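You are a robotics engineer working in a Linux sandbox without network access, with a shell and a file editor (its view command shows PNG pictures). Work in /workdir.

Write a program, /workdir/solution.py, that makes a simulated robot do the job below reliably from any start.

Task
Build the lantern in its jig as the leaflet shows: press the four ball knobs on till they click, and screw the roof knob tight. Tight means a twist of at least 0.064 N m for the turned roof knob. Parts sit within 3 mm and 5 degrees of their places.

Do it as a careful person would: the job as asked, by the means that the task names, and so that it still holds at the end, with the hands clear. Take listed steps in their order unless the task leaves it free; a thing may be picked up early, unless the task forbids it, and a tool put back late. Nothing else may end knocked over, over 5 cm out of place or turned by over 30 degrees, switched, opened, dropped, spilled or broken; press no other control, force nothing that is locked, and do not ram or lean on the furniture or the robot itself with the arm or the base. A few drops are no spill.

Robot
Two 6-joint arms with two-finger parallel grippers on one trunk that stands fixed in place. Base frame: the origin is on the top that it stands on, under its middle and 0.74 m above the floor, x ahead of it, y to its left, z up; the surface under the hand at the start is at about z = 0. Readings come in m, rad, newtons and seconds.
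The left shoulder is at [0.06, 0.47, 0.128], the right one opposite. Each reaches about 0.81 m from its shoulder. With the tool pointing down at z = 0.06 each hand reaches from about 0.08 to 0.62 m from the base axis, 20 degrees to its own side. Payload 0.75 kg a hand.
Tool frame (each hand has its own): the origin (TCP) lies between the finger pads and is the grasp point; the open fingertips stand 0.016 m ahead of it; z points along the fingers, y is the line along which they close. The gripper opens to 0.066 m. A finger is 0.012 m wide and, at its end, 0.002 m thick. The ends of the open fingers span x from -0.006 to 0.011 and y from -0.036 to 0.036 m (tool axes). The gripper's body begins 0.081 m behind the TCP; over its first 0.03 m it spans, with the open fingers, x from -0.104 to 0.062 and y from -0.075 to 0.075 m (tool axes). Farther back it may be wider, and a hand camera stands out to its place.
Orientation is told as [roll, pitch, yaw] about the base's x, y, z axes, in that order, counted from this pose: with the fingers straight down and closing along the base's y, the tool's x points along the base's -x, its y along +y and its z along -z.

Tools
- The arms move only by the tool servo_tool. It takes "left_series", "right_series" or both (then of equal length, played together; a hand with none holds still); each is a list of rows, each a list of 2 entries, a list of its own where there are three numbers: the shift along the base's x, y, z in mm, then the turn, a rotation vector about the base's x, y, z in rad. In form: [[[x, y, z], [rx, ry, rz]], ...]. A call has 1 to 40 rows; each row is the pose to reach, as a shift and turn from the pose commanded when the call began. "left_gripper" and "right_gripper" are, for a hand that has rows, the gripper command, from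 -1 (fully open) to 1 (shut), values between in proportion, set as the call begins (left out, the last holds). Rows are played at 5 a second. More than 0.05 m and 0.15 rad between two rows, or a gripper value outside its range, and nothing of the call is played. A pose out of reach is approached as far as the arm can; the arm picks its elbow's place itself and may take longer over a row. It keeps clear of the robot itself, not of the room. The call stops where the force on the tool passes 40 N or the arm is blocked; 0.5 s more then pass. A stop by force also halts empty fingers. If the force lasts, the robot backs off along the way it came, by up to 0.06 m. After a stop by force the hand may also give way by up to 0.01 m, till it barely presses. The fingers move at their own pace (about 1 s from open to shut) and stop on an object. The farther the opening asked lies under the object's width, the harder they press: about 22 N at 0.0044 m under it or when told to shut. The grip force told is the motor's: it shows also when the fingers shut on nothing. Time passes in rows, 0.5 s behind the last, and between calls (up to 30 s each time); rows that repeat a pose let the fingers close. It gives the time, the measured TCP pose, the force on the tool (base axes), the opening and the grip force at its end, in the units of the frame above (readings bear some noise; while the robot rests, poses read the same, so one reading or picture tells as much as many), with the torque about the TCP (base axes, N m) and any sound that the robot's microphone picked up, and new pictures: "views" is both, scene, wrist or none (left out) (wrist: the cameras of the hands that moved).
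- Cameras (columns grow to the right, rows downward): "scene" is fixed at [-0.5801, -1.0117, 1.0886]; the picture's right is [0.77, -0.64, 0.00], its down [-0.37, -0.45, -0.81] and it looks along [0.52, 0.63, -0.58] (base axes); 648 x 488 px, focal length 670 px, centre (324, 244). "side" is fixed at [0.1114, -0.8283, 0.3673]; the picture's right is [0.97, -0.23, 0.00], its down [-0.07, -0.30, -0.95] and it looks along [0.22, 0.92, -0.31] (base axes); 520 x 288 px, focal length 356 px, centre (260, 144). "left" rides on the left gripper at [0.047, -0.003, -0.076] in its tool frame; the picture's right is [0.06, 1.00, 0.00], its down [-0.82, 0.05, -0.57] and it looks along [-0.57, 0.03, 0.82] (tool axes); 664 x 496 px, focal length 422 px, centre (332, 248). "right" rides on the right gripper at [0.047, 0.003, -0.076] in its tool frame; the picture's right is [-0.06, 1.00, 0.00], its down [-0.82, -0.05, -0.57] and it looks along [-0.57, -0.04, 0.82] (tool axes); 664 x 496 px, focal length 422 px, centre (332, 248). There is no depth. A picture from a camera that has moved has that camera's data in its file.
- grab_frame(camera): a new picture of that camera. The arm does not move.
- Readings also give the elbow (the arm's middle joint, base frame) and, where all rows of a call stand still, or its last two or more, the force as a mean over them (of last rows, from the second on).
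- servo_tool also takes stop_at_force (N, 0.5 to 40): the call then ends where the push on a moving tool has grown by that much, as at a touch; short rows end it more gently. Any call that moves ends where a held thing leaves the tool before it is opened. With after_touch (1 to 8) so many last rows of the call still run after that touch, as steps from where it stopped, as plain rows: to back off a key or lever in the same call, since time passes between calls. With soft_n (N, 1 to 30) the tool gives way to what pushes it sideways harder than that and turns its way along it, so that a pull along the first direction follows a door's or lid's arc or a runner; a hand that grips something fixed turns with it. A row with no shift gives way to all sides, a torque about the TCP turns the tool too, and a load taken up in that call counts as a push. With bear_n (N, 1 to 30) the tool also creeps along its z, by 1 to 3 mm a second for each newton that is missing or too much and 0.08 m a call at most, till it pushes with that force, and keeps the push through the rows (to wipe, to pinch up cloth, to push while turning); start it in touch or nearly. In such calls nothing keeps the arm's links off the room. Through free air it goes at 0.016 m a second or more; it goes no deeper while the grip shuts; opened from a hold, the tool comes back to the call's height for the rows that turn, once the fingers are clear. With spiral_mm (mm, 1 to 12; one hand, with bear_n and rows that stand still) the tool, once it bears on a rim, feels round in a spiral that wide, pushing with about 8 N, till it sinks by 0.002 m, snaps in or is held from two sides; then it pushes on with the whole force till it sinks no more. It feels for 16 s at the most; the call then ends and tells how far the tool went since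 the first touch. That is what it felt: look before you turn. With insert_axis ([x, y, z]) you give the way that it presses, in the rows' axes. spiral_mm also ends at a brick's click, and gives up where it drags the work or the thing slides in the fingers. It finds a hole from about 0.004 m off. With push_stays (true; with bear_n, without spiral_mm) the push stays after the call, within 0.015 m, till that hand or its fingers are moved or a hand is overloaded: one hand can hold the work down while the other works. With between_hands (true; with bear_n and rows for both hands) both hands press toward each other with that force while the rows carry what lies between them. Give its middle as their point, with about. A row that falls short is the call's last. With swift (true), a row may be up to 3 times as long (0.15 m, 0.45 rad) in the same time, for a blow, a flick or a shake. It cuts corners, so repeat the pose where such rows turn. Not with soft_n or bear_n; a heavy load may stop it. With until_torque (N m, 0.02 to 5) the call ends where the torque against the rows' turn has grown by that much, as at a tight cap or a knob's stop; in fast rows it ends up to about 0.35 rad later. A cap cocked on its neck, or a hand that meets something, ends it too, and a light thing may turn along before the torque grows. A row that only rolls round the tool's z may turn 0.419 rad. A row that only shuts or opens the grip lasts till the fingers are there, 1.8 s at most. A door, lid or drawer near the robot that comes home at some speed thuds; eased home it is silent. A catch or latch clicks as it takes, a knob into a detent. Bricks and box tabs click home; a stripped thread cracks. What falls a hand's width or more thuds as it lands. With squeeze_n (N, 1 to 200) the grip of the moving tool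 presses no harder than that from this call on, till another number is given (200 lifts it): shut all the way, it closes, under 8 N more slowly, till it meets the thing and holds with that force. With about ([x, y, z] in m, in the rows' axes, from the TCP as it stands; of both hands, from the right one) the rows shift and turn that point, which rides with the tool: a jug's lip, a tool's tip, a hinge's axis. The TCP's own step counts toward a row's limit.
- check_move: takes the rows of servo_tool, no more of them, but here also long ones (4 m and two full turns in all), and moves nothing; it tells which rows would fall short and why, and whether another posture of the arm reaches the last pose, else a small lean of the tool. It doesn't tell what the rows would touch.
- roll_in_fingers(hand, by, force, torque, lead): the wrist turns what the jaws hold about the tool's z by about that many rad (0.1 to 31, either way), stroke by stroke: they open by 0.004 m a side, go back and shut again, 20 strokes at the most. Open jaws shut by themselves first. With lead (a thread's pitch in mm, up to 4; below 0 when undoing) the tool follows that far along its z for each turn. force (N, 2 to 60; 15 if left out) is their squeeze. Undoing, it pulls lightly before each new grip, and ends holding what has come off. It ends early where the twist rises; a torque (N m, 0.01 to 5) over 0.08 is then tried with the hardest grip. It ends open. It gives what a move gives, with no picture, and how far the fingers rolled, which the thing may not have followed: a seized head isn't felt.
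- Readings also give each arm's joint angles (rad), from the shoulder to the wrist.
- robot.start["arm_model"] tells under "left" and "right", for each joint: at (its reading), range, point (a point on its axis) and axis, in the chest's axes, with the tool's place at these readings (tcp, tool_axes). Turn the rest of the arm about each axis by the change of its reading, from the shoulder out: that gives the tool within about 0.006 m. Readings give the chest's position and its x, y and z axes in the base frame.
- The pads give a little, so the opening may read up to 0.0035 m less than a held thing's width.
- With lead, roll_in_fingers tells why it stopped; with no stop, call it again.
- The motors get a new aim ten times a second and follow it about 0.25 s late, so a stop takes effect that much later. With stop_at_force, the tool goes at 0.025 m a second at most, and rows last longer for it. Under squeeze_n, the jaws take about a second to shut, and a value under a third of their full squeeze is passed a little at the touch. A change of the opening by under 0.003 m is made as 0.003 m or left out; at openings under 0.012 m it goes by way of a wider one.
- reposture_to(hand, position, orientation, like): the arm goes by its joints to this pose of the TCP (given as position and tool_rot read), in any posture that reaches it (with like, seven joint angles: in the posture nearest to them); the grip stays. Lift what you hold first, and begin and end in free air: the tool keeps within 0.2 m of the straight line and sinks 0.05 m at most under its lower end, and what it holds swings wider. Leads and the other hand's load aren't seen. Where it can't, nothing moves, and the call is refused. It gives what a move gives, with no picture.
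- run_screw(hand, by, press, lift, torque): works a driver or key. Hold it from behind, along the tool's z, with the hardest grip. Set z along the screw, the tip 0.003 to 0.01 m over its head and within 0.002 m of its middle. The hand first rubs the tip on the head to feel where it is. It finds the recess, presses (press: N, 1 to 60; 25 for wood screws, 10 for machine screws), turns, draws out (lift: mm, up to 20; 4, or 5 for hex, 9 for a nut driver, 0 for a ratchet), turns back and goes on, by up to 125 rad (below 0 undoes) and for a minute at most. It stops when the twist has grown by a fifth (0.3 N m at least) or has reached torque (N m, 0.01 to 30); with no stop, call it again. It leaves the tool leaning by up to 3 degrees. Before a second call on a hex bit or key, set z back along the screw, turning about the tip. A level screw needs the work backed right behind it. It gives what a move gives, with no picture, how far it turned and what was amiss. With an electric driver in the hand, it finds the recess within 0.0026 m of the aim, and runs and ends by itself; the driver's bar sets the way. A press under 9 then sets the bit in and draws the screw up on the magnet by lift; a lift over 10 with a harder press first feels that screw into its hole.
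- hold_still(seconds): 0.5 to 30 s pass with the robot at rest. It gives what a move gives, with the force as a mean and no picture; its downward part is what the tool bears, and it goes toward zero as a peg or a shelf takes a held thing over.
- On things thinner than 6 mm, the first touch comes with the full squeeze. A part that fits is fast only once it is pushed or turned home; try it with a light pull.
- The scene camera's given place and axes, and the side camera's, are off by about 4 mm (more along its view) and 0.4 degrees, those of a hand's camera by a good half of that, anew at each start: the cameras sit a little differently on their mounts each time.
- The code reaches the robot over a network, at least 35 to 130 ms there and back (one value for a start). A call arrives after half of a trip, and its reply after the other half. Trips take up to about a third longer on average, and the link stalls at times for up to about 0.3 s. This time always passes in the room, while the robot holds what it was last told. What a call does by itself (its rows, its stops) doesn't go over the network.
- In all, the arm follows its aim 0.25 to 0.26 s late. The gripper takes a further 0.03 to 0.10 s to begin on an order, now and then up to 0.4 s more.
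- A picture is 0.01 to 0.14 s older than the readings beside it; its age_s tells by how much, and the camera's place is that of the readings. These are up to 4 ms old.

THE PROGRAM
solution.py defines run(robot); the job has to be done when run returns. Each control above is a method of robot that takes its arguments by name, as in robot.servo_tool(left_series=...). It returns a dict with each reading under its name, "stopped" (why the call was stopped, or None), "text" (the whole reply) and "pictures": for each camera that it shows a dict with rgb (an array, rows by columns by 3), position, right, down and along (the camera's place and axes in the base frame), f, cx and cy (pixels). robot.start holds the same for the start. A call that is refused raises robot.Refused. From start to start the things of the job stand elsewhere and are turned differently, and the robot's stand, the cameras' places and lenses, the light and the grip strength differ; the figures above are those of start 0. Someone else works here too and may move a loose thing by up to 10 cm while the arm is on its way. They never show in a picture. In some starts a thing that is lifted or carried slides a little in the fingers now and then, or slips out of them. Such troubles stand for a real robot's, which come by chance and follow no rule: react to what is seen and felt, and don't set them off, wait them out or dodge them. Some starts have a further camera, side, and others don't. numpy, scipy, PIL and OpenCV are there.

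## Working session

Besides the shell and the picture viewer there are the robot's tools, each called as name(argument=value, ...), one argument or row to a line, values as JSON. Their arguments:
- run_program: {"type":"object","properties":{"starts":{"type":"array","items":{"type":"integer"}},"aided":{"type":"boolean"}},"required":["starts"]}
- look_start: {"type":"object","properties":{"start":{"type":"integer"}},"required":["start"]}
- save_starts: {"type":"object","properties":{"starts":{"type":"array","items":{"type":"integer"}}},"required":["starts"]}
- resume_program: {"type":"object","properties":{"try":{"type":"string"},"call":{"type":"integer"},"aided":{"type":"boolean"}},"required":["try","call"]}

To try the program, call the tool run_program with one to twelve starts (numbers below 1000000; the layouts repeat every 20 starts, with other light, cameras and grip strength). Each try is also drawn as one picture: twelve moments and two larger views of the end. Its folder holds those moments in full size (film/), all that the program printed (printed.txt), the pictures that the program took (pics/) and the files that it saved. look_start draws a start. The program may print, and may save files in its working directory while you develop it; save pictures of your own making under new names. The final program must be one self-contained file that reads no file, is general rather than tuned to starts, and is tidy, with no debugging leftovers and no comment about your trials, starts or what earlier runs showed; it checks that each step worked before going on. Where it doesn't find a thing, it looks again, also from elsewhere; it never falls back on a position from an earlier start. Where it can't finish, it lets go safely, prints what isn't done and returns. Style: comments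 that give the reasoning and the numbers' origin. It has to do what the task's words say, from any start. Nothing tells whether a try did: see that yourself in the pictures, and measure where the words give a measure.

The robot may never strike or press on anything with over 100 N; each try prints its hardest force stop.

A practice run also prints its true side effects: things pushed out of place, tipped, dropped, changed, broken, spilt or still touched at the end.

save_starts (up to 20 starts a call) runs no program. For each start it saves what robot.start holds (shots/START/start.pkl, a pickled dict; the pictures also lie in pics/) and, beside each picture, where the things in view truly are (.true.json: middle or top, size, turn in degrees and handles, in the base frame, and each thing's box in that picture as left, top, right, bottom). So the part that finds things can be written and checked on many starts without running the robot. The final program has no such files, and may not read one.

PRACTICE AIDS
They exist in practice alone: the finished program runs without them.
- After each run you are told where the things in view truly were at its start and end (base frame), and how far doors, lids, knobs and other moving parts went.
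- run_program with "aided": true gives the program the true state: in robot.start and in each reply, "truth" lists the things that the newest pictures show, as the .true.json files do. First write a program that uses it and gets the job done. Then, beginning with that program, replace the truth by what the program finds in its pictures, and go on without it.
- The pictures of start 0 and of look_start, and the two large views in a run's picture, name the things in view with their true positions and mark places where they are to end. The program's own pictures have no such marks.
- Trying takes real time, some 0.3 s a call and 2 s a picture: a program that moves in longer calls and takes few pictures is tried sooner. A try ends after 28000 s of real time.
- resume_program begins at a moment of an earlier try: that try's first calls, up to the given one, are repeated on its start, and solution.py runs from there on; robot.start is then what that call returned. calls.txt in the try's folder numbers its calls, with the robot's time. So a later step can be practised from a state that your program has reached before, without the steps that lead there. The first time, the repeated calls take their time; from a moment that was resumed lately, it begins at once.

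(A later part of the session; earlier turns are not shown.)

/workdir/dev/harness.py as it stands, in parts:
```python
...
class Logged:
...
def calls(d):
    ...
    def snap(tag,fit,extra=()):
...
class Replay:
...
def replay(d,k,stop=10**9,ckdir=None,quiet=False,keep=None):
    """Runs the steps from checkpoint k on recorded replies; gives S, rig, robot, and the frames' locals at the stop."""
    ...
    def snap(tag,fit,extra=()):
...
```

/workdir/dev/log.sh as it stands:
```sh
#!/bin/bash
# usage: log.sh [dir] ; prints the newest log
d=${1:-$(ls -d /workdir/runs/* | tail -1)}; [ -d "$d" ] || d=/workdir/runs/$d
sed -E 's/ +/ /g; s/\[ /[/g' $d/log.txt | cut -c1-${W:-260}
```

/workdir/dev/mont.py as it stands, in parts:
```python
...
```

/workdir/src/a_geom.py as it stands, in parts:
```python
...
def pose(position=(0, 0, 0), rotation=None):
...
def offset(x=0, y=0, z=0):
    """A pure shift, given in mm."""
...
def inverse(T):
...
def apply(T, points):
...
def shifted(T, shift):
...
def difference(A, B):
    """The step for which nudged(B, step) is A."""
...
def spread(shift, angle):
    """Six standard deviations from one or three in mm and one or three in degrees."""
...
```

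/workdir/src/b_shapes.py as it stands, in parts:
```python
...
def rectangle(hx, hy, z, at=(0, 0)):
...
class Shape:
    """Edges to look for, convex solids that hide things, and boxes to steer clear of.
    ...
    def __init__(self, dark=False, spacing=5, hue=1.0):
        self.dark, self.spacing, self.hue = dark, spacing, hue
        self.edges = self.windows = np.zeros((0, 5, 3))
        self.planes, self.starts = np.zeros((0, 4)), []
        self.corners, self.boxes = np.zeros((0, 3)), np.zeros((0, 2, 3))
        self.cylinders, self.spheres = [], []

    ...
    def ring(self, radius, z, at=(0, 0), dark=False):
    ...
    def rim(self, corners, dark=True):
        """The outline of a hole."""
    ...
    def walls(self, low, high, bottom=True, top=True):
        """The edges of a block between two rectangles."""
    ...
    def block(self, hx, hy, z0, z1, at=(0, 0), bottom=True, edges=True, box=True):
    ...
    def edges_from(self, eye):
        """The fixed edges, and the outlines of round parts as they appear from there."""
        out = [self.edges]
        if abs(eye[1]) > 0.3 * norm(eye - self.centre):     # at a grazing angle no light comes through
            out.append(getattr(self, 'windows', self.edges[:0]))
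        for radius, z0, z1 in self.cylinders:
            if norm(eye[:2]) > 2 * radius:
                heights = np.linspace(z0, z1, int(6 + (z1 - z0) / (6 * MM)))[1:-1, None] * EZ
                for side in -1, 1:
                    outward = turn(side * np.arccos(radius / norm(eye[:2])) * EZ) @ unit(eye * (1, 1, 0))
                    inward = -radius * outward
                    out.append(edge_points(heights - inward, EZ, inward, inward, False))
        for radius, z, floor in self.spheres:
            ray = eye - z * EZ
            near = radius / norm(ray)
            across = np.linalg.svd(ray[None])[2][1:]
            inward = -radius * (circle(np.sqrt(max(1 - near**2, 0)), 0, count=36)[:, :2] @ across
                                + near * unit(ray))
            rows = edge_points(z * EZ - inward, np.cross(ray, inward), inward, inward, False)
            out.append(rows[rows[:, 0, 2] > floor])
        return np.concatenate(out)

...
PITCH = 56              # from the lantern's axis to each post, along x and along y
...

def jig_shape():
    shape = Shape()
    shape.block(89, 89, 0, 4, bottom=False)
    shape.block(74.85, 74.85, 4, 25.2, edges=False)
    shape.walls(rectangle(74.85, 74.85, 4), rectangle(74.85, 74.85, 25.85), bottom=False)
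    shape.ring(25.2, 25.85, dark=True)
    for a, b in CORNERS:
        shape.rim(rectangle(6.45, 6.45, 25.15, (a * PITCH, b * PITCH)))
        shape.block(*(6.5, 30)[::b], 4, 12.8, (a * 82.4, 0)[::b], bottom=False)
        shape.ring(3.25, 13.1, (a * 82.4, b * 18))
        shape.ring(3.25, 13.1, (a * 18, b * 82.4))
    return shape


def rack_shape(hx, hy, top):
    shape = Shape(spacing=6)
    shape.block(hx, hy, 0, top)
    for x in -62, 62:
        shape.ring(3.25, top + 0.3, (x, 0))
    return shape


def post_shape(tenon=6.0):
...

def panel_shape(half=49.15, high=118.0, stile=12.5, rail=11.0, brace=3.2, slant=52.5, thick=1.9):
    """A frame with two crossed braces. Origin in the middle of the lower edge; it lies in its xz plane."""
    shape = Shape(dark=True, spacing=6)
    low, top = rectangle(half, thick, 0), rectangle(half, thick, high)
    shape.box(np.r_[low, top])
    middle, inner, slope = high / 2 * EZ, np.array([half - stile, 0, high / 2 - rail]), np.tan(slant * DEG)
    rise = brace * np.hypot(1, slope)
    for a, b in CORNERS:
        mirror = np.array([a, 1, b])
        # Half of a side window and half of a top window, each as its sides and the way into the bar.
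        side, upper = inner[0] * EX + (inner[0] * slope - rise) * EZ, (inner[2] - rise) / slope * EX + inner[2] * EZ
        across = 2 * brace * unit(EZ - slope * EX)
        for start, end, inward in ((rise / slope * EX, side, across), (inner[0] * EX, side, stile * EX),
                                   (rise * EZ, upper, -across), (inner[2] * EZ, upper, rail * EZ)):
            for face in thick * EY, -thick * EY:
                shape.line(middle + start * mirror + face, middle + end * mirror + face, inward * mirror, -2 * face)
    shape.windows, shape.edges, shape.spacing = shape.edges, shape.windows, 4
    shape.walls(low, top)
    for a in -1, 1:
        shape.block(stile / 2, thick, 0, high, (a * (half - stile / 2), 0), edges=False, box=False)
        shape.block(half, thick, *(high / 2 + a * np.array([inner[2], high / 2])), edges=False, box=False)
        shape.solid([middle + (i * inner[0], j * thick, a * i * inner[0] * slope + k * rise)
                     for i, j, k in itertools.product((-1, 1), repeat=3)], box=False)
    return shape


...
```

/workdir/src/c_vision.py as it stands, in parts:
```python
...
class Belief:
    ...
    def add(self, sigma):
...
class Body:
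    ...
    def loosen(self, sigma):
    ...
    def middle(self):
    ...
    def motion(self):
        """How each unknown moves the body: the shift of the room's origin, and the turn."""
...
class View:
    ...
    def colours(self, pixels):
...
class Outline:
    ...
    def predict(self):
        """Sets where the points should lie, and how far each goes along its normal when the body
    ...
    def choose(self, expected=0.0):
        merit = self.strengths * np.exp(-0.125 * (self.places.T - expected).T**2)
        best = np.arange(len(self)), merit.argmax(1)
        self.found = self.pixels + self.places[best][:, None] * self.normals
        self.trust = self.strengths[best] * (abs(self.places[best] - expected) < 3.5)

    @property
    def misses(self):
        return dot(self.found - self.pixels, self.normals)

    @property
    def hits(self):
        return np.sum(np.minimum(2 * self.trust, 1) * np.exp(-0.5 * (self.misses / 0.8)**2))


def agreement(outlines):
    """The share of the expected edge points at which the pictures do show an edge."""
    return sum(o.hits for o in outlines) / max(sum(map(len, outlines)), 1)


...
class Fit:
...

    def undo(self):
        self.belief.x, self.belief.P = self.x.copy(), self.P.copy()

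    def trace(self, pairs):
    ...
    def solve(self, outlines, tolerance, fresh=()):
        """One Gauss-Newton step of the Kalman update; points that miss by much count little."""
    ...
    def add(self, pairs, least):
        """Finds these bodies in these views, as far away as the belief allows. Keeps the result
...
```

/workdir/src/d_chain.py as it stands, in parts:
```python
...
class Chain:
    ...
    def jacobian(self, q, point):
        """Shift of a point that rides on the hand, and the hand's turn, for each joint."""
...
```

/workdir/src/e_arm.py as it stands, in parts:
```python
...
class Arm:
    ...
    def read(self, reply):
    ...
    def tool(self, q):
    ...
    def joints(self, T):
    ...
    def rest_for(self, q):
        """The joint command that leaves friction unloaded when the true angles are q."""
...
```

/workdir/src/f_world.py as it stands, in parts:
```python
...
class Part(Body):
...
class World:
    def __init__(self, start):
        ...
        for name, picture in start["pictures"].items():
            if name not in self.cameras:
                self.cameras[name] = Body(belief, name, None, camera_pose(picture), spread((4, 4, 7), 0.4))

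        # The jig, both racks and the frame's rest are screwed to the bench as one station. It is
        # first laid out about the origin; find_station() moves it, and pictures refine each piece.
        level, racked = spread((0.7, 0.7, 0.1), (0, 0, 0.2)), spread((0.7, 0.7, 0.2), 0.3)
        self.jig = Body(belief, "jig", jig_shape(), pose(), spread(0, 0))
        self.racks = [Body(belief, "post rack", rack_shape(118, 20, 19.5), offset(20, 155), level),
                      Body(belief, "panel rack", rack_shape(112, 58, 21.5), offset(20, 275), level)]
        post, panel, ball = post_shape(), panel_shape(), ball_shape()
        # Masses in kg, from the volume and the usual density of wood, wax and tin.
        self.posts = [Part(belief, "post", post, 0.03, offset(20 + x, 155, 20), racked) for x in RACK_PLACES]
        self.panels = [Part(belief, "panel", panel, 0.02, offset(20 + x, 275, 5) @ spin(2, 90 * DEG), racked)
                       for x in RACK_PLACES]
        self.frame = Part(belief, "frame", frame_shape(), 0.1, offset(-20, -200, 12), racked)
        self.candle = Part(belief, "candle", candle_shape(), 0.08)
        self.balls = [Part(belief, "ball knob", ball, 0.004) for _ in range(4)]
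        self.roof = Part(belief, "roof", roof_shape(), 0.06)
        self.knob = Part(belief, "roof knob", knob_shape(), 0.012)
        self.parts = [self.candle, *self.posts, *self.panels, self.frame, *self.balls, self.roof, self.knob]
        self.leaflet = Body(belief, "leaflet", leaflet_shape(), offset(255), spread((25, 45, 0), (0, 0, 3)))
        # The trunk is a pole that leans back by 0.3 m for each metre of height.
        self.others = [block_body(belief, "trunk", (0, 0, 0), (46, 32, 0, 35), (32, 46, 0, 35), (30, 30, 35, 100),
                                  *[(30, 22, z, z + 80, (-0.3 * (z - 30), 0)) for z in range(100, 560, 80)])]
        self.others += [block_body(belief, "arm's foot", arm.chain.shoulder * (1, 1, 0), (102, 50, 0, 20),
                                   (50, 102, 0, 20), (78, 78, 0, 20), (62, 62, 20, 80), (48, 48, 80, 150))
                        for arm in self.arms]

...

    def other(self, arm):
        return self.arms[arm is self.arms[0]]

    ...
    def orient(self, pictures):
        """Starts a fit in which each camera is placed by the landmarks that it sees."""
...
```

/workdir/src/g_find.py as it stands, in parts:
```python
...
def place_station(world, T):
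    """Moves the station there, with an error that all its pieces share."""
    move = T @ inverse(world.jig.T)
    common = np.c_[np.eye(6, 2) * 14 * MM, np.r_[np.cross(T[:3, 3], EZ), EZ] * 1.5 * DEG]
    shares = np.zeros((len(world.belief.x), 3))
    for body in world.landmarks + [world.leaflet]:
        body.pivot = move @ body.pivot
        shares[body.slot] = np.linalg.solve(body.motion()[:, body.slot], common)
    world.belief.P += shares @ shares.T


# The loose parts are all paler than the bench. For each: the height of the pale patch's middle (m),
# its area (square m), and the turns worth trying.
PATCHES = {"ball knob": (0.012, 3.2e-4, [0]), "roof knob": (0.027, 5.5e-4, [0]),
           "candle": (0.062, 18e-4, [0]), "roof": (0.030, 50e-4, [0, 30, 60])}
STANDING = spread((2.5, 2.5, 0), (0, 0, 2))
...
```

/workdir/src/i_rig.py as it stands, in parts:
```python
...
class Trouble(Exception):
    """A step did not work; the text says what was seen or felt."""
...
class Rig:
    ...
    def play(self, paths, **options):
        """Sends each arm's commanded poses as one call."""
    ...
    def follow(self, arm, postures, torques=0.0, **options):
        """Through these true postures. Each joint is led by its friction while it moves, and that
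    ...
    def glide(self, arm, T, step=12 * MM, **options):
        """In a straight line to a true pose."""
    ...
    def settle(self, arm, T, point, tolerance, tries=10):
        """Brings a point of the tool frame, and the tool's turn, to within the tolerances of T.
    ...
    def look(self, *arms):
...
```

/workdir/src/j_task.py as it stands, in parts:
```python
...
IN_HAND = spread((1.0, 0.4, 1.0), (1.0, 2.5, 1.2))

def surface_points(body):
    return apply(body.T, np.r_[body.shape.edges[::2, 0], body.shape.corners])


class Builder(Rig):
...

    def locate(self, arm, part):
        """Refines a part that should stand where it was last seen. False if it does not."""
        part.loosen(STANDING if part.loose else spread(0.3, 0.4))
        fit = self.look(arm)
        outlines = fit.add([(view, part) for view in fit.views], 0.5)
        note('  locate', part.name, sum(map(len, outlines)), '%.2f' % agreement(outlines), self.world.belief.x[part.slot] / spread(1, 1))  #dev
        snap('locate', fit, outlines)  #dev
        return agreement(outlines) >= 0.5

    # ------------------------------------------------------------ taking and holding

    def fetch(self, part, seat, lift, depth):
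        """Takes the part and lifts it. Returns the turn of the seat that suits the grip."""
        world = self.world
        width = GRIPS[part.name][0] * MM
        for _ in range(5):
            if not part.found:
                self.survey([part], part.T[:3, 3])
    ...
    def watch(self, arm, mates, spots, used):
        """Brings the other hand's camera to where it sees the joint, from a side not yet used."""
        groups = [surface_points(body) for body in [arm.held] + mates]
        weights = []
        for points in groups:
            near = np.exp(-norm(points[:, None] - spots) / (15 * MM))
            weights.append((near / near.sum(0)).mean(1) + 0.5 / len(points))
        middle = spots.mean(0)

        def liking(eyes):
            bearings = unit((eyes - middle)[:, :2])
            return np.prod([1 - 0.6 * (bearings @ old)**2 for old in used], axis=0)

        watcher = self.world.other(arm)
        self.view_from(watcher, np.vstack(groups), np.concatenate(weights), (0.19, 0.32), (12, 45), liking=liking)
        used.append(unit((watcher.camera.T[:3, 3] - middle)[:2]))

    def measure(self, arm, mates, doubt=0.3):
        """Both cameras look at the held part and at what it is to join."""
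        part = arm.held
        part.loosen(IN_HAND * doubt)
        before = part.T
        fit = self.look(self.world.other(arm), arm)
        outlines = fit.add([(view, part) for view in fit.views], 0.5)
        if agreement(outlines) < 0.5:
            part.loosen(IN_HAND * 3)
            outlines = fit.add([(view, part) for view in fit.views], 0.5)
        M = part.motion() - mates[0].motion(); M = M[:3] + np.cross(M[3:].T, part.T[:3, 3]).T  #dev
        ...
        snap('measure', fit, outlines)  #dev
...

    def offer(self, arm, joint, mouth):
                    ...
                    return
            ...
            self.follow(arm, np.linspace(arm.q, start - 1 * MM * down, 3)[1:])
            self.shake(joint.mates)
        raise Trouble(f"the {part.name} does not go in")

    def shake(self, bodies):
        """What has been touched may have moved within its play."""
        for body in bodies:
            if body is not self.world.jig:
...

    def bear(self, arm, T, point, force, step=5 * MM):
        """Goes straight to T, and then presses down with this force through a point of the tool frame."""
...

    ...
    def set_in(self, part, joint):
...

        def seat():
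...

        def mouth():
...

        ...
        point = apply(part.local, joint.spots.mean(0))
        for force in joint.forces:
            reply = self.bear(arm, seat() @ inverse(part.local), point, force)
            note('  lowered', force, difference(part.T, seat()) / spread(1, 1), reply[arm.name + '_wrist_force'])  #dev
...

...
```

```bash
cd /workdir && python3 - <<'E'
def edit(p,*pairs):
    s=open(p).read()
    for a,b in zip(pairs[::2],pairs[1::2]):
        assert s.count(a)==1,(p,a,s.count(a)); s=s.replace(a,b)
    open(p,'w').write(s)
open('dev/ed.py','w').write('''def edit(p,*pairs):
    p='/workdir/src/'+p; s=open(p).read()
    for a,b in zip(pairs[::2],pairs[1::2]):
        assert s.count(a)==1,(p,a,s.count(a)); s=s.replace(a,b)
    open(p,'w').write(s)
def between(p,a,b,new):
    p='/workdir/src/'+p; s=open(p).read(); i=s.index(a); j=s.index(b,i+1) if b else len(s)
    open(p,'w').write(s[:i]+new+s[j:])
''')
import sys; sys.path[:0]=['dev']
from ed import *
edit('b_shapes.py',"getattr(self, 'windows', self.edges[:0])","self.windows","stile=12.5, rail=11.0, brace=3.2,","stile=12.2, rail=11.3, brace=3.25,")
between('b_shapes.py','def jig_shape','def rack_shape','''def jig_shape():
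    shape = Shape()
    shape.block(89, 89, 0, 4, bottom=False)
    for a, b in CORNERS:
        shape.block(*(6.5, 30)[::b], 4, 12.8, (a * 82.4, 0)[::b], bottom=False)
        shape.ring(3.25, 13.1, (a * 82.4, b * 18))
        shape.ring(3.25, 13.1, (a * 18, b * 82.4))
    return shape


def base_shape():
    """Origin on the bench under its middle."""
    shape = Shape()
    shape.block(74.85, 74.85, 4, 25.2, edges=False)
    shape.walls(rectangle(74.85, 74.85, 4), rectangle(74.85, 74.85, 25.85), bottom=False)
    shape.ring(25.2, 25.85, dark=True)
    for corner in CORNERS:
        shape.rim(rectangle(6.45, 6.45, 25.15, corner * PITCH))
    return shape


''')
edit('f_world.py','''        self.racks = [''','''        self.base = Part(belief, "base", base_shape(), 0.3, pose(), level)
        self.base.built = True
        self.racks = [''',"self.parts = [self.candle, *self.posts,","self.parts = [self.base, self.candle, *self.posts,",
'''    def other(self, arm):''','''    def loosen_together(self, bodies, shift, angle):
        """They may have slid (mm) and turned (degrees) on the bench as one."""
        common = np.c_[np.eye(6, 2) * shift * MM, np.r_[np.cross(self.jig.T[:3, 3], EZ), EZ] * angle * DEG]
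        shares = np.zeros((len(self.belief.x), 3))
        for body in bodies:
            shares[body.slot] = np.linalg.solve(body.motion()[:, body.slot], common)
        self.belief.P += shares @ shares.T

    def shake(self):
        """After a touch, the base may have moved within its play in the jig, and each part in its joint."""
        built = [part for part in self.parts if part.built]
        self.loosen_together(built, 0.4, 0.3)
        for part in built[1:]:
            part.loosen(spread((0.25, 0.25, 0.1), (0.25, 0.25, 0.5)))

    def other(self, arm):''')
between('g_find.py','    common = np.c_','\n\n# The loose','''    for body in world.landmarks + [world.leaflet]:
        body.pivot = move @ body.pivot
    world.loosen_together(world.landmarks + [world.leaflet], 14, 1.5)
''')
edit('c_vision.py','''        self.trust = self.strengths[best] * (abs(self.places[best] - expected) < 3.5)
''','''        self.trust = self.strengths[best] * (abs(self.places[best] - expected) < 3.5)

    @property
    def due(self):
        """How many of the points should show: a dark thing has no edge against the dark room."""
        if not self.body.shape.dark:
            return len(self)
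        sides = self.view.colours(self.pixels + np.multiply.outer((-2.5, 2.5), self.normals))
        return np.sum((sides.max((0, 2)) > 55) | (self.trust > 0.2))
''',"/ max(sum(map(len, outlines)), 1)","/ max(sum(o.due for o in outlines), 10)",
'''    def undo(self):
        self.belief.x, self.belief.P = self.x.copy(), self.P.copy()
''','''    def seek(self, body, doubts, least=0.5):
        """Finds a body that may have moved by any of these spreads, taking the smallest that
        explains the pictures as well as any. It must not be part of the fit yet."""
        belief, tries = self.belief, []
        start = belief.x, belief.P, self.P, self.outlines
        for doubt in doubts:
            extra = np.zeros_like(self.P)
            extra[body.slot, body.slot] = np.diag(doubt**2)
            belief.x, belief.P, self.P, self.outlines = start[0], start[1] + extra, start[2] + extra, start[3][:]
            outlines = self.add([(view, body) for view in self.views], least)
            tries.append((agreement(outlines), outlines, (belief.x, belief.P, self.P, self.outlines)))
            if tries[-1][0] > 0.88:
                break
        best = max(score for score, _, _ in tries)
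        score, self.sought, state = next(t for t in tries if t[0] >= min(best, max(best - 0.06, least)))
        self.scores = np.array([t[0] for t in tries]) * 100  #dev
        belief.x, belief.P, self.P, self.outlines = state if score >= least else start
        for outline in self.outlines:
            outline.predict()
        return score >= least
''')
between('j_task.py','    def locate','    # ------------------------------------------------------------ taking','''    def locate(self, arm, part):
        """Refines a part that should stand where it was last seen. False if it does not."""
        fit = self.look(arm)
        before = part.T  #dev
        found = fit.seek(part, [STANDING] if part.loose else [spread(0.2, 0.2), spread(1.5, 2)])
        told('locate', fit, part, before)  #dev
        return found

''')
edit('j_task.py','''def surface_points''','''def told(tag, fit, part, before):  #dev
    note(' ', tag, part.name, fit.scores.astype(int), [len(o) for o in fit.sought], 'marks', [int(100 * agreement(v.marks)) for v in fit.views], 'by', difference(part.T, before) / spread(1, 1), *(['hand', part.belief.x[part.slot] / spread(1, 1)] if part.arm else []))  #dev
    snap(tag, fit, fit.sought)  #dev
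def surface_points''',"1 - 0.6 * (bearings","1 - 0.8 * (bearings","(0.19, 0.32), (12, 45)","(0.19, 0.32), (18, 50)","for old in used]","for old in used[-2:]]")
between('j_task.py','    def measure','    def bear','''    def measure(self, arm, doubt=0.05):
        """Both cameras look at the held part and at what it is to join."""
        fit = self.look(self.world.other(arm), arm)
        before = arm.held.T  #dev
        found = fit.seek(arm.held, [IN_HAND * doubt, IN_HAND, IN_HAND * 3])
        told('measure', fit, arm.held, before)  #dev
        if not found:
            raise Trouble(f"the {arm.held.name} is not seen in the fingers")

    def offer(self, arm, joint, mouth):
        """Sets the held part's foot into the joint. `mouth()` is its pose on touching the rim."""
        part, used = arm.held, []
        foot = joint.spots.mean(0)

        def gaps():
            return apply(part.T, joint.spots) - apply(mouth(), joint.spots)

        def hover():
            # The last millimetres are the shoulder's alone: it is about level with the joint, so
            # the foot goes nearly straight down, and friction holds the other joints where they are.
            q = arm.joints(mouth() @ inverse(part.local))
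            down = np.eye(6)[1] / -arm.chain.jacobian(q, apply(mouth(), foot))[2, 1]
            return arm.tool(q - 3.5 * MM * down), apply(part.local, foot), down

        self.watch(arm, joint.mates, apply(mouth(), joint.spots), used)
        self.measure(arm)
        T, point, _ = hover()
        self.settle(arm, shifted(T, (gaps()[:, 2].mean() - 3.5 * MM) * EZ), point, spread((1.2, 1.2, 4), 0.8), 5)
        self.glide(arm, offset(z=1) @ T, 6 * MM)
        for attempt in range(12):
            if attempt % 3 == 0:
                self.watch(arm, joint.mates, apply(mouth(), joint.spots), used)
            self.measure(arm, 0.2 if attempt else 0.05)
            T, point, down = hover()
            self.settle(arm, T, point, joint.tolerance, 14)
            start, above = arm.q, gaps()[:, 2].mean()
            for push in np.array([4, 7, 10, 13]) * MM:
                self.lean(arm, start + (above + push) * down)
                sunk = -gaps()[:, 2].mean()
                note('  peck', push / MM, gaps().mean(0) / MM, (arm.q - start) * 1e3)  #dev
                if sunk > min(7, joint.depth - 2) * MM or push - sunk > 5.5 * MM:
                    break
            self.world.shake()
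            if sunk > 2 * MM:
                # Arm and pads give by a few millimetres, so only the pictures can tell.
                self.measure(arm, 0.5)
                note('  gaps', gaps().ravel() / MM)  #dev
                if gaps()[:, 2].max() < -1.3 * MM and abs(gaps()[:, :2]).max() < 2.5 * MM:
                    return
            self.follow(arm, np.linspace(arm.q, start - 1 * MM * down, 4)[1:])
            self.world.shake()
        raise Trouble(f"the {part.name} does not go in")

    def lean(self, arm, q):
        """Aims the shoulder alone at q, from wherever it is aimed now."""
        aim = arm.chain.joints(arm.command)
        aim[1] = arm.rest_for(q)[1] + LEAD[1]
        self.play({arm: [arm.chain.tool(aim)] * 2})

''')
edit('j_task.py','''        self.shake(joint.mates)
        fit = self.look(*self.world.arms)
        outlines = fit.add([(view, part) for view in fit.views], 0.5)
        note('  PLACED', part.name, '%.2f' % agreement(outlines), difference(part.T, seat()) / spread(1, 1))  #dev
        snap('placed', fit, outlines)  #dev
''','''        self.world.shake()
        fit = self.look(*self.world.arms)
        fit.seek(part, [spread(0, 0), spread(2, 2)])
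        told('PLACED', fit, part, seat())  #dev
''','''        for force in joint.forces:
''','''        for height in np.arange(joint.depth - 25, 15, -40):
            self.glide(arm, offset(z=height) @ seat() @ inverse(part.local), 6 * MM)
            note('  stage', difference(part.T, offset(z=height) @ seat()) / spread(1, 1))  #dev
            if part.T[2, 3] - seat()[2, 3] > (height + 8) * MM:
                raise Trouble(f"the {part.name} sticks")
        for force in joint.forces:
''')
E
echo "0 17" > dev/cfg
```

```text
(no output)
```

run_program(
  starts=[0,3,4,5],
  aided=true,
)

```text
start 0: the program ran to its end; ended at 136 s after 65 calls; force stops 0; side effects: lantern post3 is still touched; picture: runs/015_start0/film.png
truly, at the start (base frame, m): corner post middle [0.247, 0.165, 0.083], turned -90.0 degrees; cross panel middle [0.247, 0.285, 0.064], turned -90.0 degrees; corner post middle [0.309, 0.165, 0.083], turned -90.0 degrees; cross panel middle [0.309, 0.285, 0.064], turned -90.0 degrees; corner post middle [0.371, 0.165, 0.083], turned -90.0 degrees; cross panel middle [0.371, 0.285, 0.064], turned -90.0 degrees; corner post middle [0.433, 0.165, 0.083], turned -90.0 degrees; cross panel middle [0.433, 0.285, 0.064], turned -90.0 degrees; pillar candle middle [0.486, 0.073, 0.033], turned -160.0 degrees; square top frame middle [0.3, -0.19, 0.017], turned -90.0 degrees; tin roof middle [0.496, -0.2, 0.035], turned 89.0 degrees; ball knob middle [0.409, -0.301, 0.01], turned -145.0 degrees; ball knob middle [0.365, -0.325, 0.01], turned 97.0 degrees; ball knob middle [0.503, -0.108, 0.01], turned -66.0 degrees; ball knob middle [0.276, -0.361, 0.01], turned -119.0 degrees; turned roof knob middle [0.496, 0.222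, 0.022], turned 144.0 degrees
truly, at the end (base frame, m): corner post middle [0.247, 0.165, 0.083], turned -90.0 degrees; cross panel middle [0.247, 0.285, 0.064], turned -90.0 degrees; corner post middle [0.309, 0.165, 0.083], turned -90.0 degrees; cross panel middle [0.309, 0.285, 0.064], turned -90.0 degrees; corner post middle [0.371, 0.165, 0.083], turned -90.0 degrees; cross panel middle [0.371, 0.285, 0.064], turned -90.0 degrees; corner post middle [0.377, -0.049, 0.111], turned -90.0 degrees; cross panel middle [0.433, 0.285, 0.064], turned -90.0 degrees; pillar candle middle [0.321, 0.009, 0.052], turned 160.0 degrees; square top frame middle [0.3, -0.19, 0.017], turned -90.0 degrees; tin roof middle [0.496, -0.2, 0.035], turned 89.0 degrees; ball knob middle [0.409, -0.301, 0.01], turned -145.0 degrees; ball knob middle [0.365, -0.325, 0.01], turned 97.0 degrees; ball knob middle [0.503, -0.108, 0.01], turned -66.0 degrees; ball knob middle [0.276, -0.361, 0.01], turned -119.0 degrees; turned roof knob middle [0.496, 0.222, 0.022], turned 144.0 degrees

start 3: the program ran to its end; ended at 1081 s after 518 calls; force stops 0; side effects: lantern ball0 is still touched; lantern frame is still touched; picture: runs/015_start3/film.png
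truly, at the start (base frame, m): corner post middle [0.247, 0.215, 0.083], turned -90.0 degrees; cross panel middle [0.247, 0.335, 0.064], turned -90.0 degrees; corner post middle [0.309, 0.215, 0.083], turned -90.0 degrees; cross panel middle [0.309, 0.335, 0.064], turned -90.0 degrees; corner post middle [0.371, 0.215, 0.083], turned -90.0 degrees; cross panel middle [0.371, 0.335, 0.064], turned -90.0 degrees; corner post middle [0.433, 0.215, 0.083], turned -90.0 degrees; cross panel middle [0.433, 0.335, 0.064], turned -90.0 degrees; pillar candle middle [0.553, 0.396, 0.033], turned 173.0 degrees; square top frame middle [0.3, -0.14, 0.017], turned -90.0 degrees; tin roof middle [0.442, -0.202, 0.035], turned -176.0 degrees; ball knob middle [0.408, -0.285, 0.01], turned 109.0 degrees; ball knob middle [0.145, -0.016, 0.01], turned -25.0 degrees; ball knob middle [0.191, -0.176, 0.01], turned -7.0 degrees; ball knob middle [0.119, -0.18, 0.01], turned 116.0 degrees; turned roof knob middle [0.173, -0.082, 0.022], turned 149.0 degrees
truly, at the end (base frame, m): corner post middle [0.264, 0.115, 0.089], turned -90.0 degrees; cross panel middle [0.319, 0.115, 0.085], turned 0.0 degrees; corner post middle [0.375, 0.114, 0.089], turned -91.0 degrees; cross panel middle [0.264, 0.059, 0.085], turned -90.0 degrees; corner post middle [0.263, 0.003, 0.089], turned -91.0 degrees; cross panel middle [0.375, 0.058, 0.086], turned -90.0 degrees; corner post middle [0.375, 0.003, 0.089], turned -90.0 degrees; cross panel middle [0.32, 0.003, 0.085], turned 0.0 degrees; pillar candle middle [0.32, 0.06, 0.052], turned 113.0 degrees; square top frame middle [0.319, 0.057, 0.151], turned 180.0 degrees; tin roof middle [0.442, -0.202, 0.035], turned -176.0 degrees; ball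 knob middle [0.375, 0.112, 0.166], turned 46.0 degrees; ball knob middle [0.375, 0.002, 0.166], turned 53.0 degrees; ball knob middle [0.191, -0.176, 0.01], turned -7.0 degrees; ball knob middle [0.263, 0.001, 0.166], turned -65.0 degrees; turned roof knob middle [0.173, -0.082, 0.022], turned 149.0 degrees

start 4: the program ran to its end; ended at 196 s after 94 calls; force stops 0; side effects: lantern post2 is still touched; picture: runs/015_start4/film.png
truly, at the start (base frame, m): corner post middle [0.247, 0.115, 0.083], turned -90.0 degrees; cross panel middle [0.247, 0.235, 0.064], turned -90.0 degrees; corner post middle [0.309, 0.115, 0.083], turned -90.0 degrees; cross panel middle [0.309, 0.235, 0.064], turned -90.0 degrees; corner post middle [0.371, 0.115, 0.083], turned -90.0 degrees; cross panel middle [0.371, 0.235, 0.064], turned -90.0 degrees; corner post middle [0.433, 0.115, 0.083], turned -90.0 degrees; cross panel middle [0.433, 0.235, 0.064], turned -90.0 degrees; pillar candle middle [0.384, 0.358, 0.033], turned -44.0 degrees; square top frame middle [0.3, -0.24, 0.017], turned -90.0 degrees; tin roof middle [0.473, -0.263, 0.035], turned 136.0 degrees; ball knob middle [0.19, -0.467, 0.01], turned 8.0 degrees; ball knob middle [0.18, -0.277, 0.01], turned -139.0 degrees; ball knob middle [0.456, -0.391, 0.01], turned -132.0 degrees; ball knob middle [0.243, -0.37, 0.01], turned -96.0 degrees; turned roof knob middle [0.473, -0.1, 0.022], turned -67.0 degrees
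truly, at the end (base frame, m): corner post middle [0.247, 0.115, 0.083], turned -90.0 degrees; cross panel middle [0.247, 0.235, 0.064], turned -90.0 degrees; corner post middle [0.309, 0.115, 0.083], turned -90.0 degrees; cross panel middle [0.309, 0.235, 0.064], turned -90.0 degrees; corner post middle [0.265, -0.096, 0.122], turned -90.0 degrees; cross panel middle [0.371, 0.235, 0.064], turned -90.0 degrees; corner post middle [0.376, -0.097, 0.089], turned -90.0 degrees; cross panel middle [0.433, 0.235, 0.064], turned -90.0 degrees; pillar candle middle [0.321, -0.041, 0.052], turned 16.0 degrees; square top frame middle [0.3, -0.24, 0.017], turned -90.0 degrees; tin roof middle [0.473, -0.263, 0.035], turned 136.0 degrees; ball knob middle [0.19, -0.467, 0.01], turned 8.0 degrees; ball knob middle [0.18, -0.277, 0.01], turned -139.0 degrees; ball knob middle [0.456, -0.391, 0.01], turned -132.0 degrees; ball knob middle [0.243, -0.37, 0.01], turned -96.0 degrees; turned roof knob middle [0.473, -0.1, 0.022], turned -67.0 degrees

start 5: the program ran to its end; ended at 360 s after 178 calls; force stops 0; side effects: none; picture: runs/015_start5/film.png
truly, at the start (base frame, m): corner post middle [0.197, 0.115, 0.083], turned -90.0 degrees; cross panel middle [0.197, 0.235, 0.064], turned -90.0 degrees; corner post middle [0.259, 0.115, 0.083], turned -90.0 degrees; cross panel middle [0.259, 0.235, 0.064], turned -90.0 degrees; corner post middle [0.321, 0.115, 0.083], turned -90.0 degrees; cross panel middle [0.321, 0.235, 0.064], turned -90.0 degrees; corner post middle [0.383, 0.115, 0.083], turned -90.0 degrees; cross panel middle [0.383, 0.235, 0.064], turned -90.0 degrees; pillar candle middle [0.079, -0.056, 0.033], turned -3.0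 degrees; square top frame middle [0.25, -0.24, 0.017], turned -90.0 degrees; tin roof middle [0.517, -0.341, 0.035], turned 72.0 degrees; ball knob middle [0.13, -0.122, 0.01], turned 39.0 degrees; ball knob middle [0.175, -0.367, 0.01], turned -31.0 degrees; ball knob middle [0.446, -0.241, 0.01], turned 123.0 degrees; ball knob middle [0.385, -0.202, 0.01], turned 72.0 degrees; turned roof knob middle [0.439, -0.087, 0.022], turned -15.0 degrees
truly, at the end (base frame, m): corner post middle [0.214, 0.016, 0.089], turned -90.0 degrees; cross panel middle [0.197, 0.235, 0.064], turned -90.0 degrees; corner post middle [0.326, 0.016, 0.089], turned -90.0 degrees; cross panel middle [0.259, 0.235, 0.064], turned -90.0 degrees; corner post middle [0.214, -0.096, 0.089], turned -90.0 degrees; cross panel middle [0.321, 0.235, 0.064], turned -90.0 degrees; corner post middle [0.326, -0.096, 0.089], turned -90.0 degrees; cross panel middle [0.383, 0.235, 0.064], turned -90.0 degrees; pillar candle middle [0.27, -0.039, 0.052], turned -66.0 degrees; square top frame middle [0.25, -0.24, 0.017], turned -90.0 degrees; tin roof middle [0.517, -0.341, 0.035], turned 72.0 degrees; ball knob middle [0.13, -0.122, 0.01], turned 39.0 degrees; ball knob middle [0.175, -0.367, 0.01], turned -31.0 degrees; ball knob middle [0.446, -0.241, 0.01], turned 123.0 degrees; ball knob middle [0.385, -0.202, 0.01], turned 72.0 degrees; turned roof knob middle [0.459, -0.16, 0.022], turned -32.0 degrees
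```

```bash
cd /workdir; for d in $(ls runs | tail -4); do echo $d; dev/log.sh $d | grep -E "PLACED|TEXT|STOP|Trouble|Error" | cut -c1-130; done
```

```text
015_start0
49/104 PLACED candle [84 84] [57, 57] marks [82, 87] by [0.7 -0.8 -0.1 0.0 -0.0 -0.0]
 raise Trouble(f"the {arm.held.name} is not seen in the fingers")
sol.Trouble: the post is not seen in the fingers
015_start3
43/97 PLACED candle [79 79] [57, 55] marks [84, 83] by [0.7 -0.2 0.4 0.0 -0.2 -0.0]
85/177 PLACED post [88] [96, 59] marks [86, 80] by [-0.0 -0.1 0.7 -0.2 -0.0 -0.1]
160/305 PLACED post [82 82] [112, 52] marks [82, 84] by [-0.4 0.4 0.8 -0.2 0.0 -0.4]
188/361 PLACED post [82 82] [111, 77] marks [81, 78] by [0.1 0.9 0.5 0.1 -0.0 -0.0]
222/436 PLACED post [80 80] [129, 113] marks [82, 78] by [-0.1 0.3 -0.1 0.1 -0.0 -0.2]
266/529 PLACED panel [74 74] [95, 172] marks [86, 79] by [0.2 0.1 -0.1 0.2 0.2 0.7]
299/598 PLACED panel [76 76] [42, 250] marks [83, 80] by [0.1 0.8 -0.5 0.0 -0.1 0.0]
330/671 PLACED panel [67 61] [46, 41] marks [78, 82] by [0.4 0.3 -0.0 0.0 -0.1 0.6]
365/744 PLACED panel [74 69] [76, 122] marks [81, 85] by [-0.4 0.4 0.1 0.3 -0.2 0.0]
400/822 PLACED frame [75 75] [231, 76] marks [82, 74] by [0.1 0.3 0.5 -0.0 0.1 -0.3]
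433/902 TEXT ['heard: snap']
437/912 TEXT ['heard: pop']
438/914 TEXT ['heard: snap']
440/917 PLACED ball knob [83 83] [36, 31] marks [75, 76] by [-0.4 -0.2 -0.0 -0.1 -0.1 -0.0]
473/986 TEXT ['heard: snap']
480/1001 PLACED ball knob [91] [34, 36] marks [84, 83] by [-0.2 0.1 0.4 0.1 0.1 0.0]
515/1076 TEXT ['heard: snap']
015_start4
43/99 PLACED candle [81 81] [57, 40] marks [79, 77] by [1.0 -1.6 0.2 -0.1 -0.1 -0.0]
76/161 PLACED post [79 77] [92, 130] marks [89, 75] by [0.6 -0.3 0.5 -0.1 0.1 0.2]
015_start5
33/83 PLACED candle [87 88] [52, 31] marks [87, 86] by [0.7 0.6 0.5 -0.0 -0.4 0.0]
77/159 PLACED post [88] [95, 146] marks [89, 84] by [0.2 0.3 0.6 -0.1 -0.0 0.0]
107/219 PLACED post [86 86] [100, 147] marks [87, 88] by [-0.3 0.6 0.2 0.2 0.1 -0.0]
142/282 PLACED post [83 83] [108, 133] marks [83, 83] by [-0.0 0.2 0.4 -0.0 0.0 -0.0]
178/360 PLACED post [81 81] [118, 173] marks [86, 85] by [-0.2 0.5 0.1 0.2 0.1 0.2]
 raise Trouble(f"no hand reaches the {part.name} and its place")
sol.Trouble: no hand reaches the panel and its place
```

```bash
cd /workdir && dev/log.sh 015_start3 | awk -F/ '$1>=400 && $1<=440 || $1>=466&&$1<=480 || $1>=512 || !($1+0)' | grep -v settle | cut -c1-150; dev/log.sh 015_start0 | grep measure | tail -2;  dev/log.sh 015_start4 | tail -8; python3 dev/mont.py 2 664 runs/015_start0/o/0065* runs/015_start3/o/0480*
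```

```text
400/822 PLACED frame [75 75] [231, 76] marks [82, 74] by [0.1 0.3 0.5 -0.0 0.1 -0.3]
400/822 CHECKPOINT 12 cpu 55
400/822 FETCH ball knob left lean 15 cost 0.9 [0.0 0.0 8.5]
405/841 locate ball knob [85] [36] marks [0] by [2.3 0.9 0.0 0.0 0.0 0.0]
408/846 locate ball knob [84] [36] marks [0] by [0.4 0.3 0.0 0.0 0.0 0.0]
411/851 gripped 20.9 27.3N [0.4 -0.4 0.7 0.2 0.2 -0.1]
417/869 measure ball knob [88] [19, 24] marks [74, 81] by [0.0 0.1 -0.0 -0.0 0.0 0.0] hand [0.0 0.1 0.1 0.0 -0.0 0.0]
423/885 measure ball knob [90] [16, 25] marks [72, 74] by [-0.0 0.0 0.0 0.0 0.0 0.0] hand [0.0 0.1 0.2 0.0 0.0 0.0]
427/891 peck 4.0 [0.7 -0.1 -5.4] [0.5 14.8 2.4 -1.7 -2.9 1.5]
428/892 peck 7.0 [0.8 -0.1 -8.4] [0.2 22.6 -2.2 -0.5 1.8 -0.1]
429/893 measure ball knob [75 75 77] [16, 24] marks [75, 71] by [-0.0 -0.1 -0.1 -0.0 -0.0 -0.0] hand [-0.0 -0.0 0.3 -0.0 -0.0 0.0]
429/893 gaps [0.1 -0.1 -8.5]
430/895 lowered 4 [-1.0 0.4 1.2 -0.2 0.0 0.1] [-3.9, 4.8, 3.4]
431/897 lowered 8 [-1.0 1.5 1.1 0.0 0.1 0.1] [0.1, 1.1, 9.1]
432/899 lowered 12 [-1.8 2.3 0.8 0.2 0.1 0.1] [-2.5, 4.7, 11.1]
433/902 TEXT ['heard: snap']
433/902 lowered 16 [-1.7 2.7 -0.1 0.4 0.2 0.2] [3.5, -4.6, 18.7]
434/904 lowered 20 [-2.6 3.3 -3.9 0.8 0.6 0.3] [4.4, -6.0, 22.2]
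435/908 lowered 24 [-2.4 3.4 -4.1 0.8 0.6 0.2] [7.0, -8.3, 27.6]
436/911 lowered 28 [-2.4 4.3 -4.3 1.0 0.7 0.1] [3.6, -6.1, 27.5]
437/912 TEXT ['heard: pop']
438/914 TEXT ['heard: snap']
440/917 PLACED ball knob [83 83] [36, 31] marks [75, 76] by [-0.4 -0.2 -0.0 -0.1 -0.1 -0.0]
440/917 CHECKPOINT 13 cpu 60
440/917 FETCH ball knob right lean -15 cost 0.7 [0.0 0.0 8.5]
466/974 peck 7.0 [-1.0 -0.4 -5.5] [2.1 20.8 -1.2 -1.6 5.3 0.8]
467/975 peck 10.0 [-0.8 0.5 -6.0] [1.8 22.2 -1.3 0.4 1.7 -0.1]
468/976 peck 13.0 [-0.5 0.8 -7.8] [2.4 26.0 -1.8 -1.7 0.6 1.4]
469/977 measure ball knob [88] [22, 24] marks [83, 74] by [0.0 -0.1 -0.2 -0.0 -0.0 0.0] hand [0.1 -0.0 -0.2 -0.0 -0.0 -0.0]
469/977 gaps [-0.3 0.6 -8.3]
470/979 lowered 4 [-0.2 -0.5 1.7 -0.0 0.2 0.2] [0.5, -0.1, 1.6]
471/981 lowered 8 [-0.3 -0.5 1.6 -0.1 0.0 0.1] [4.3, 7.9, 10.7]
472/983 lowered 12 [-0.9 -2.0 1.3 -0.4 0.1 0.4] [-0.9, -2.5, 8.9]
473/986 TEXT ['heard: snap']
473/986 lowered 16 [-0.5 -2.7 0.3 -0.4 0.1 0.4] [1.7, 2.8, 16.0]
474/988 lowered 20 [-0.9 -4.0 -0.3 -0.7 0.1 0.4] [3.8, 6.5, 19.9]
475/992 lowered 24 [-0.9 -6.6 -2.0 -1.0 0.4 0.6] [3.5, 3.6, 21.7]
476/995 lowered 28 [-0.4 -7.1 -2.3 -1.4 0.3 0.4] [2.0, 3.9, 27.0]
480/1001 PLACED ball knob [91] [34, 36] marks [84, 83] by [-0.2 0.1 0.4 0.1 0.1 0.0]
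480/1001 CHECKPOINT 14 cpu 66
480/1001 FETCH ball knob right lean 40 cost 1.9 [0.0 0.0 8.5]
512/1070 measure ball knob [88] [16, 22] marks [76, 77] by [-0.1 -0.2 0.1 0.0 -0.0 -0.0] hand [1.1 -0.0 0.8 -0.0 0.1 0.0]
512/1070 gaps [0.0 0.3 -7.4]
513/1072 lowered 4 [-0.4 -0.3 1.3 0.0 -0.2 0.1] [4.8, 8.4, 7.8]
514/1074 lowered 8 [-0.8 -1.8 0.9 -0.3 -0.0 0.0] [2.0, 4.7, 10.5]
515/1076 TEXT ['heard: snap']
515/1076 lowered 12 [-1.3 -2.8 0.2 -1.0 0.3 0.2] [-4.3, -7.8, 10.9]
516/1078 lowered 16 [-1.2 -3.3 -0.4 -1.1 0.2 0.1] [4.8, 8.3, 19.9]
517/1081 lowered 20 [-1.8 -5.1 -2.0 -1.5 0.4 0.4] [11.4, 22.6, 27.4]
517/1081 Traceback (most recent call last):
 File "solution.py", line 10, in run
 step(); S.checkpoint(rig,k+1)
 ~~~~^^
 File "/workdir/src/j_task.py", line 234, in set_in
 reply = self.bear(arm, seat() @ inverse(part.local), point, force)
 File "/workdir/src/j_task.py", line 205, in bear
 return self.follow(arm, postures, -np.outer(forces, arm.chain.jacobian(postures[-1], apply(T, point))[2]))
 ~~~~~~~~~~~^^^^^^^^^^^^^^^^^^^^^^^^^^^^^^^^^^^^^^^^^^^^^^^^^^^^^^^^^^^^^^^^^^^^^^^^^^^^^^^^^^^^^^^^
 File "/workdir/src/i_rig.py", line 48, in follow
 reply = self.play({arm: part}, **options)
 File "/workdir/src/i_rig.py", line 30, in play
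 reply = self.robot.servo_tool(**options)
 File "/workdir/dev/harness.py", line 18, in f
 r=getattr(s._r,name)(**k); s.n+=1; s.clock=r.get('clock',s.clock); s.dump(name,k,r)
 ~~~~~~~~~~~~^^
Refused: row 1 steps farther than a row can; nothing moved

 self.measure(arm)
 File "/workdir/src/j_task.py", line 146, in measure
 r=getattr(s._r,name)(**k); s.n+=1; s.clock=r.get('clock',s.clock); s.dump(name,k,r)
 ~~~~~~~~~~~~^^
Refused: row 1 steps farther than a row can; nothing moved
```

View /workdir/v/a.jpg

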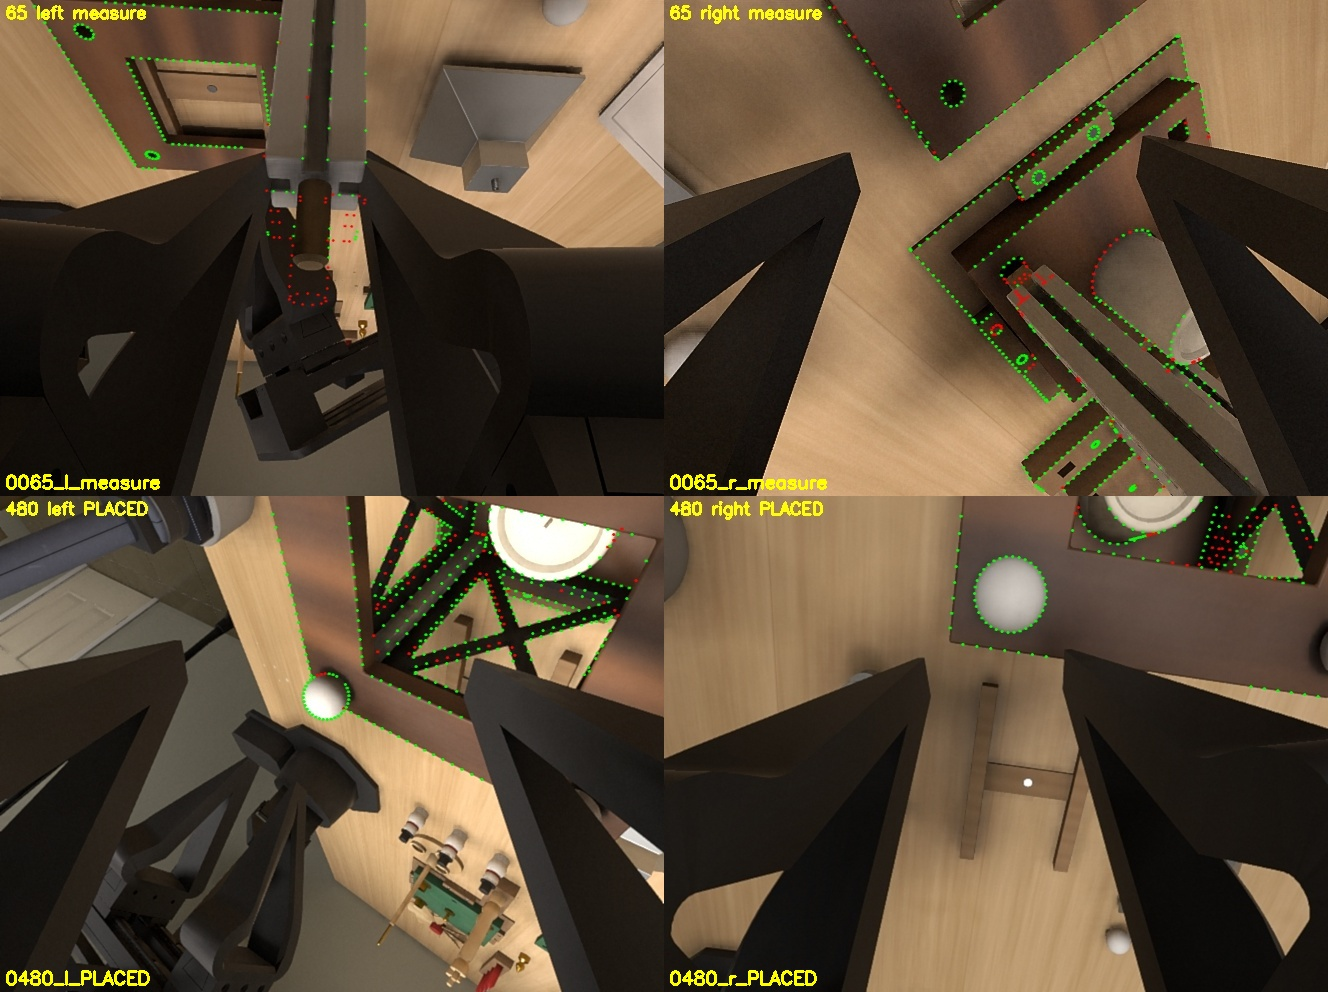

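```bash
cd /workdir && export OMP_NUM_THREADS=1 OPENBLAS_NUM_THREADS=1 && dev/log.sh 015_start4 | grep -A12 -B3 Traceback | grep -E "^[0-9]|File" | cut -c1-150; python3 - <<'E' 2>&1 | grep -v '^ '
import sys; sys.path[:0]=['dev']
import harness,numpy as np
S,rig,R,L=harness.replay('015_start0',3,65,quiet=True)
arm=rig.world.arms[0]; p=arm.held; T0=p.T
fit=rig.world.orient({k:R.last['pictures'][k] for k in('right','left')}); print(fit.seek(p,[S.spread((5,.5,5),(1,4,1))]),fit.scores,S.difference(p.T,T0)/S.spread(1,1))
for i,(n,k,r) in enumerate(harness.calls('015_start0')):
    if i>57: print(i,r['clock'],r['left_position'],r['left_grip_width'],r['left_grip_force'])
for i,(n,k,r) in enumerate(harness.calls('015_start3')):
    if i==433: print({k:v for k,v in r.items() if not k.startswith(('left','right','pict','text','truth'))})
    if i==480: print([t for t in r['truth'] if 'knob' in t['name']][:1], r['truth'][-1])
E
dev/log.sh 015_start3 | grep -E "FETCH|gaps|peck 4" | cut -c1-90 | awk '/FETCH/{printf "\n%s",$0; next} /peck/{printf " P"} /gaps/{printf " G"}'
```

```text
82/171 locate post [75 77] [96] marks [80] by [-0.1 -0.0 0.1 -0.2 0.1 -0.1]
86/176 settle 4 [0.0 0.2 -0.8 0.2 0.3 -0.2]
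87/179 gripped 21.4 33.0N [-0.2 -0.2 0.9 -0.3 -0.2 0.2]
93/196 Traceback (most recent call last):
 File "solution.py", line 10, in run
 File "/workdir/src/j_task.py", line 226, in set_in
 File "/workdir/src/j_task.py", line 163, in offer
 File "/workdir/src/j_task.py", line 136, in watch
Traceback (most recent call last):
sol.Trouble: the post is not seen in the fingers
True [81.0] [  0.4   0.6 -12.9   0.8  -0.2  -0.0]
58 119.2 [0.4323, 0.1697, 0.1362] 0.0216 22.1
59 121.2 [0.4316, 0.1705, 0.1627] 0.0216 22.7
60 123.0 [0.4309, 0.1703, 0.1995] 0.0216 22.0
61 125.7 [0.3783, -0.0416, 0.1755] 0.0216 21.5
62 129.0 [0.3784, -0.0414, 0.1753] 0.0216 21.6
63 132.8 [0.3784, -0.0413, 0.1751] 0.0216 22.1
64 135.6 [0.3785, -0.0412, 0.1751] 0.0216 22.1
65 136.4 [0.3785, -0.0412, 0.1751] 0.0216 21.7
{'stopped': None, 'clock': 901.6, 'chest position': [-0.0001, -0.0, 0.1281], 'chest axes': [[1.0, 0.0, 0.0002], [0.0, 1.0, 0.0], [-0.0002, 0.0, 1.0]], 'heard': 'snap'}
[{'name': 'ball knob', 'centre': [0.408, -0.285, 0.01], 'size': [0.022, 0.022, 0.02], 'yaw': 109.0, 'tilt': 0, 'foot_top_z': [0.0, 0.02]}] {'name': 'turned roof knob', 'centre': [0.173, -0.082, 0.022], 'size': [0.028, 0.028, 0.043], 'yaw': 149.0, 'tilt': 0, 'foot_top_z': [0.0, 0.043]}

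9/27 FETCH candle left lean 5 cost 0.1 [0.0 0.0 48.0] P G
43/97 FETCH post left lean 20 cost 0.4 [0.0 0.0 106.0] P G
85/177 FETCH post left lean 10 cost 0.2 [0.0 0.0 106.0] P P P P G
160/305 FETCH post left lean 10 cost 0.2 [0.0 0.0 106.0] P G
188/361 FETCH post left lean 5 cost 0.1 [0.0 0.0 106.0] P G
222/436 FETCH panel left lean -35 cost 1.4 [0.0 0.0 112.5] P G
266/529 FETCH panel left lean -25 cost 0.7 [0.0 0.0 112.5] P G
299/598 FETCH panel left lean 15 cost 0.4 [0.0 0.0 112.5] P G
330/671 FETCH panel left lean -15 cost 0.5 [0.0 0.0 112.5] P G
365/744 FETCH frame right lean 20 cost 0.6 [0.0 57.5 6.8] P G
400/822 FETCH ball knob left lean 15 cost 0.9 [0.0 0.0 8.5] P G
440/917 FETCH ball knob right lean -15 cost 0.7 [0.0 0.0 8.5] P P G
480/1001 FETCH ball knob right lean 40 cost 1.9 [0.0 0.0 8.5] P G
```

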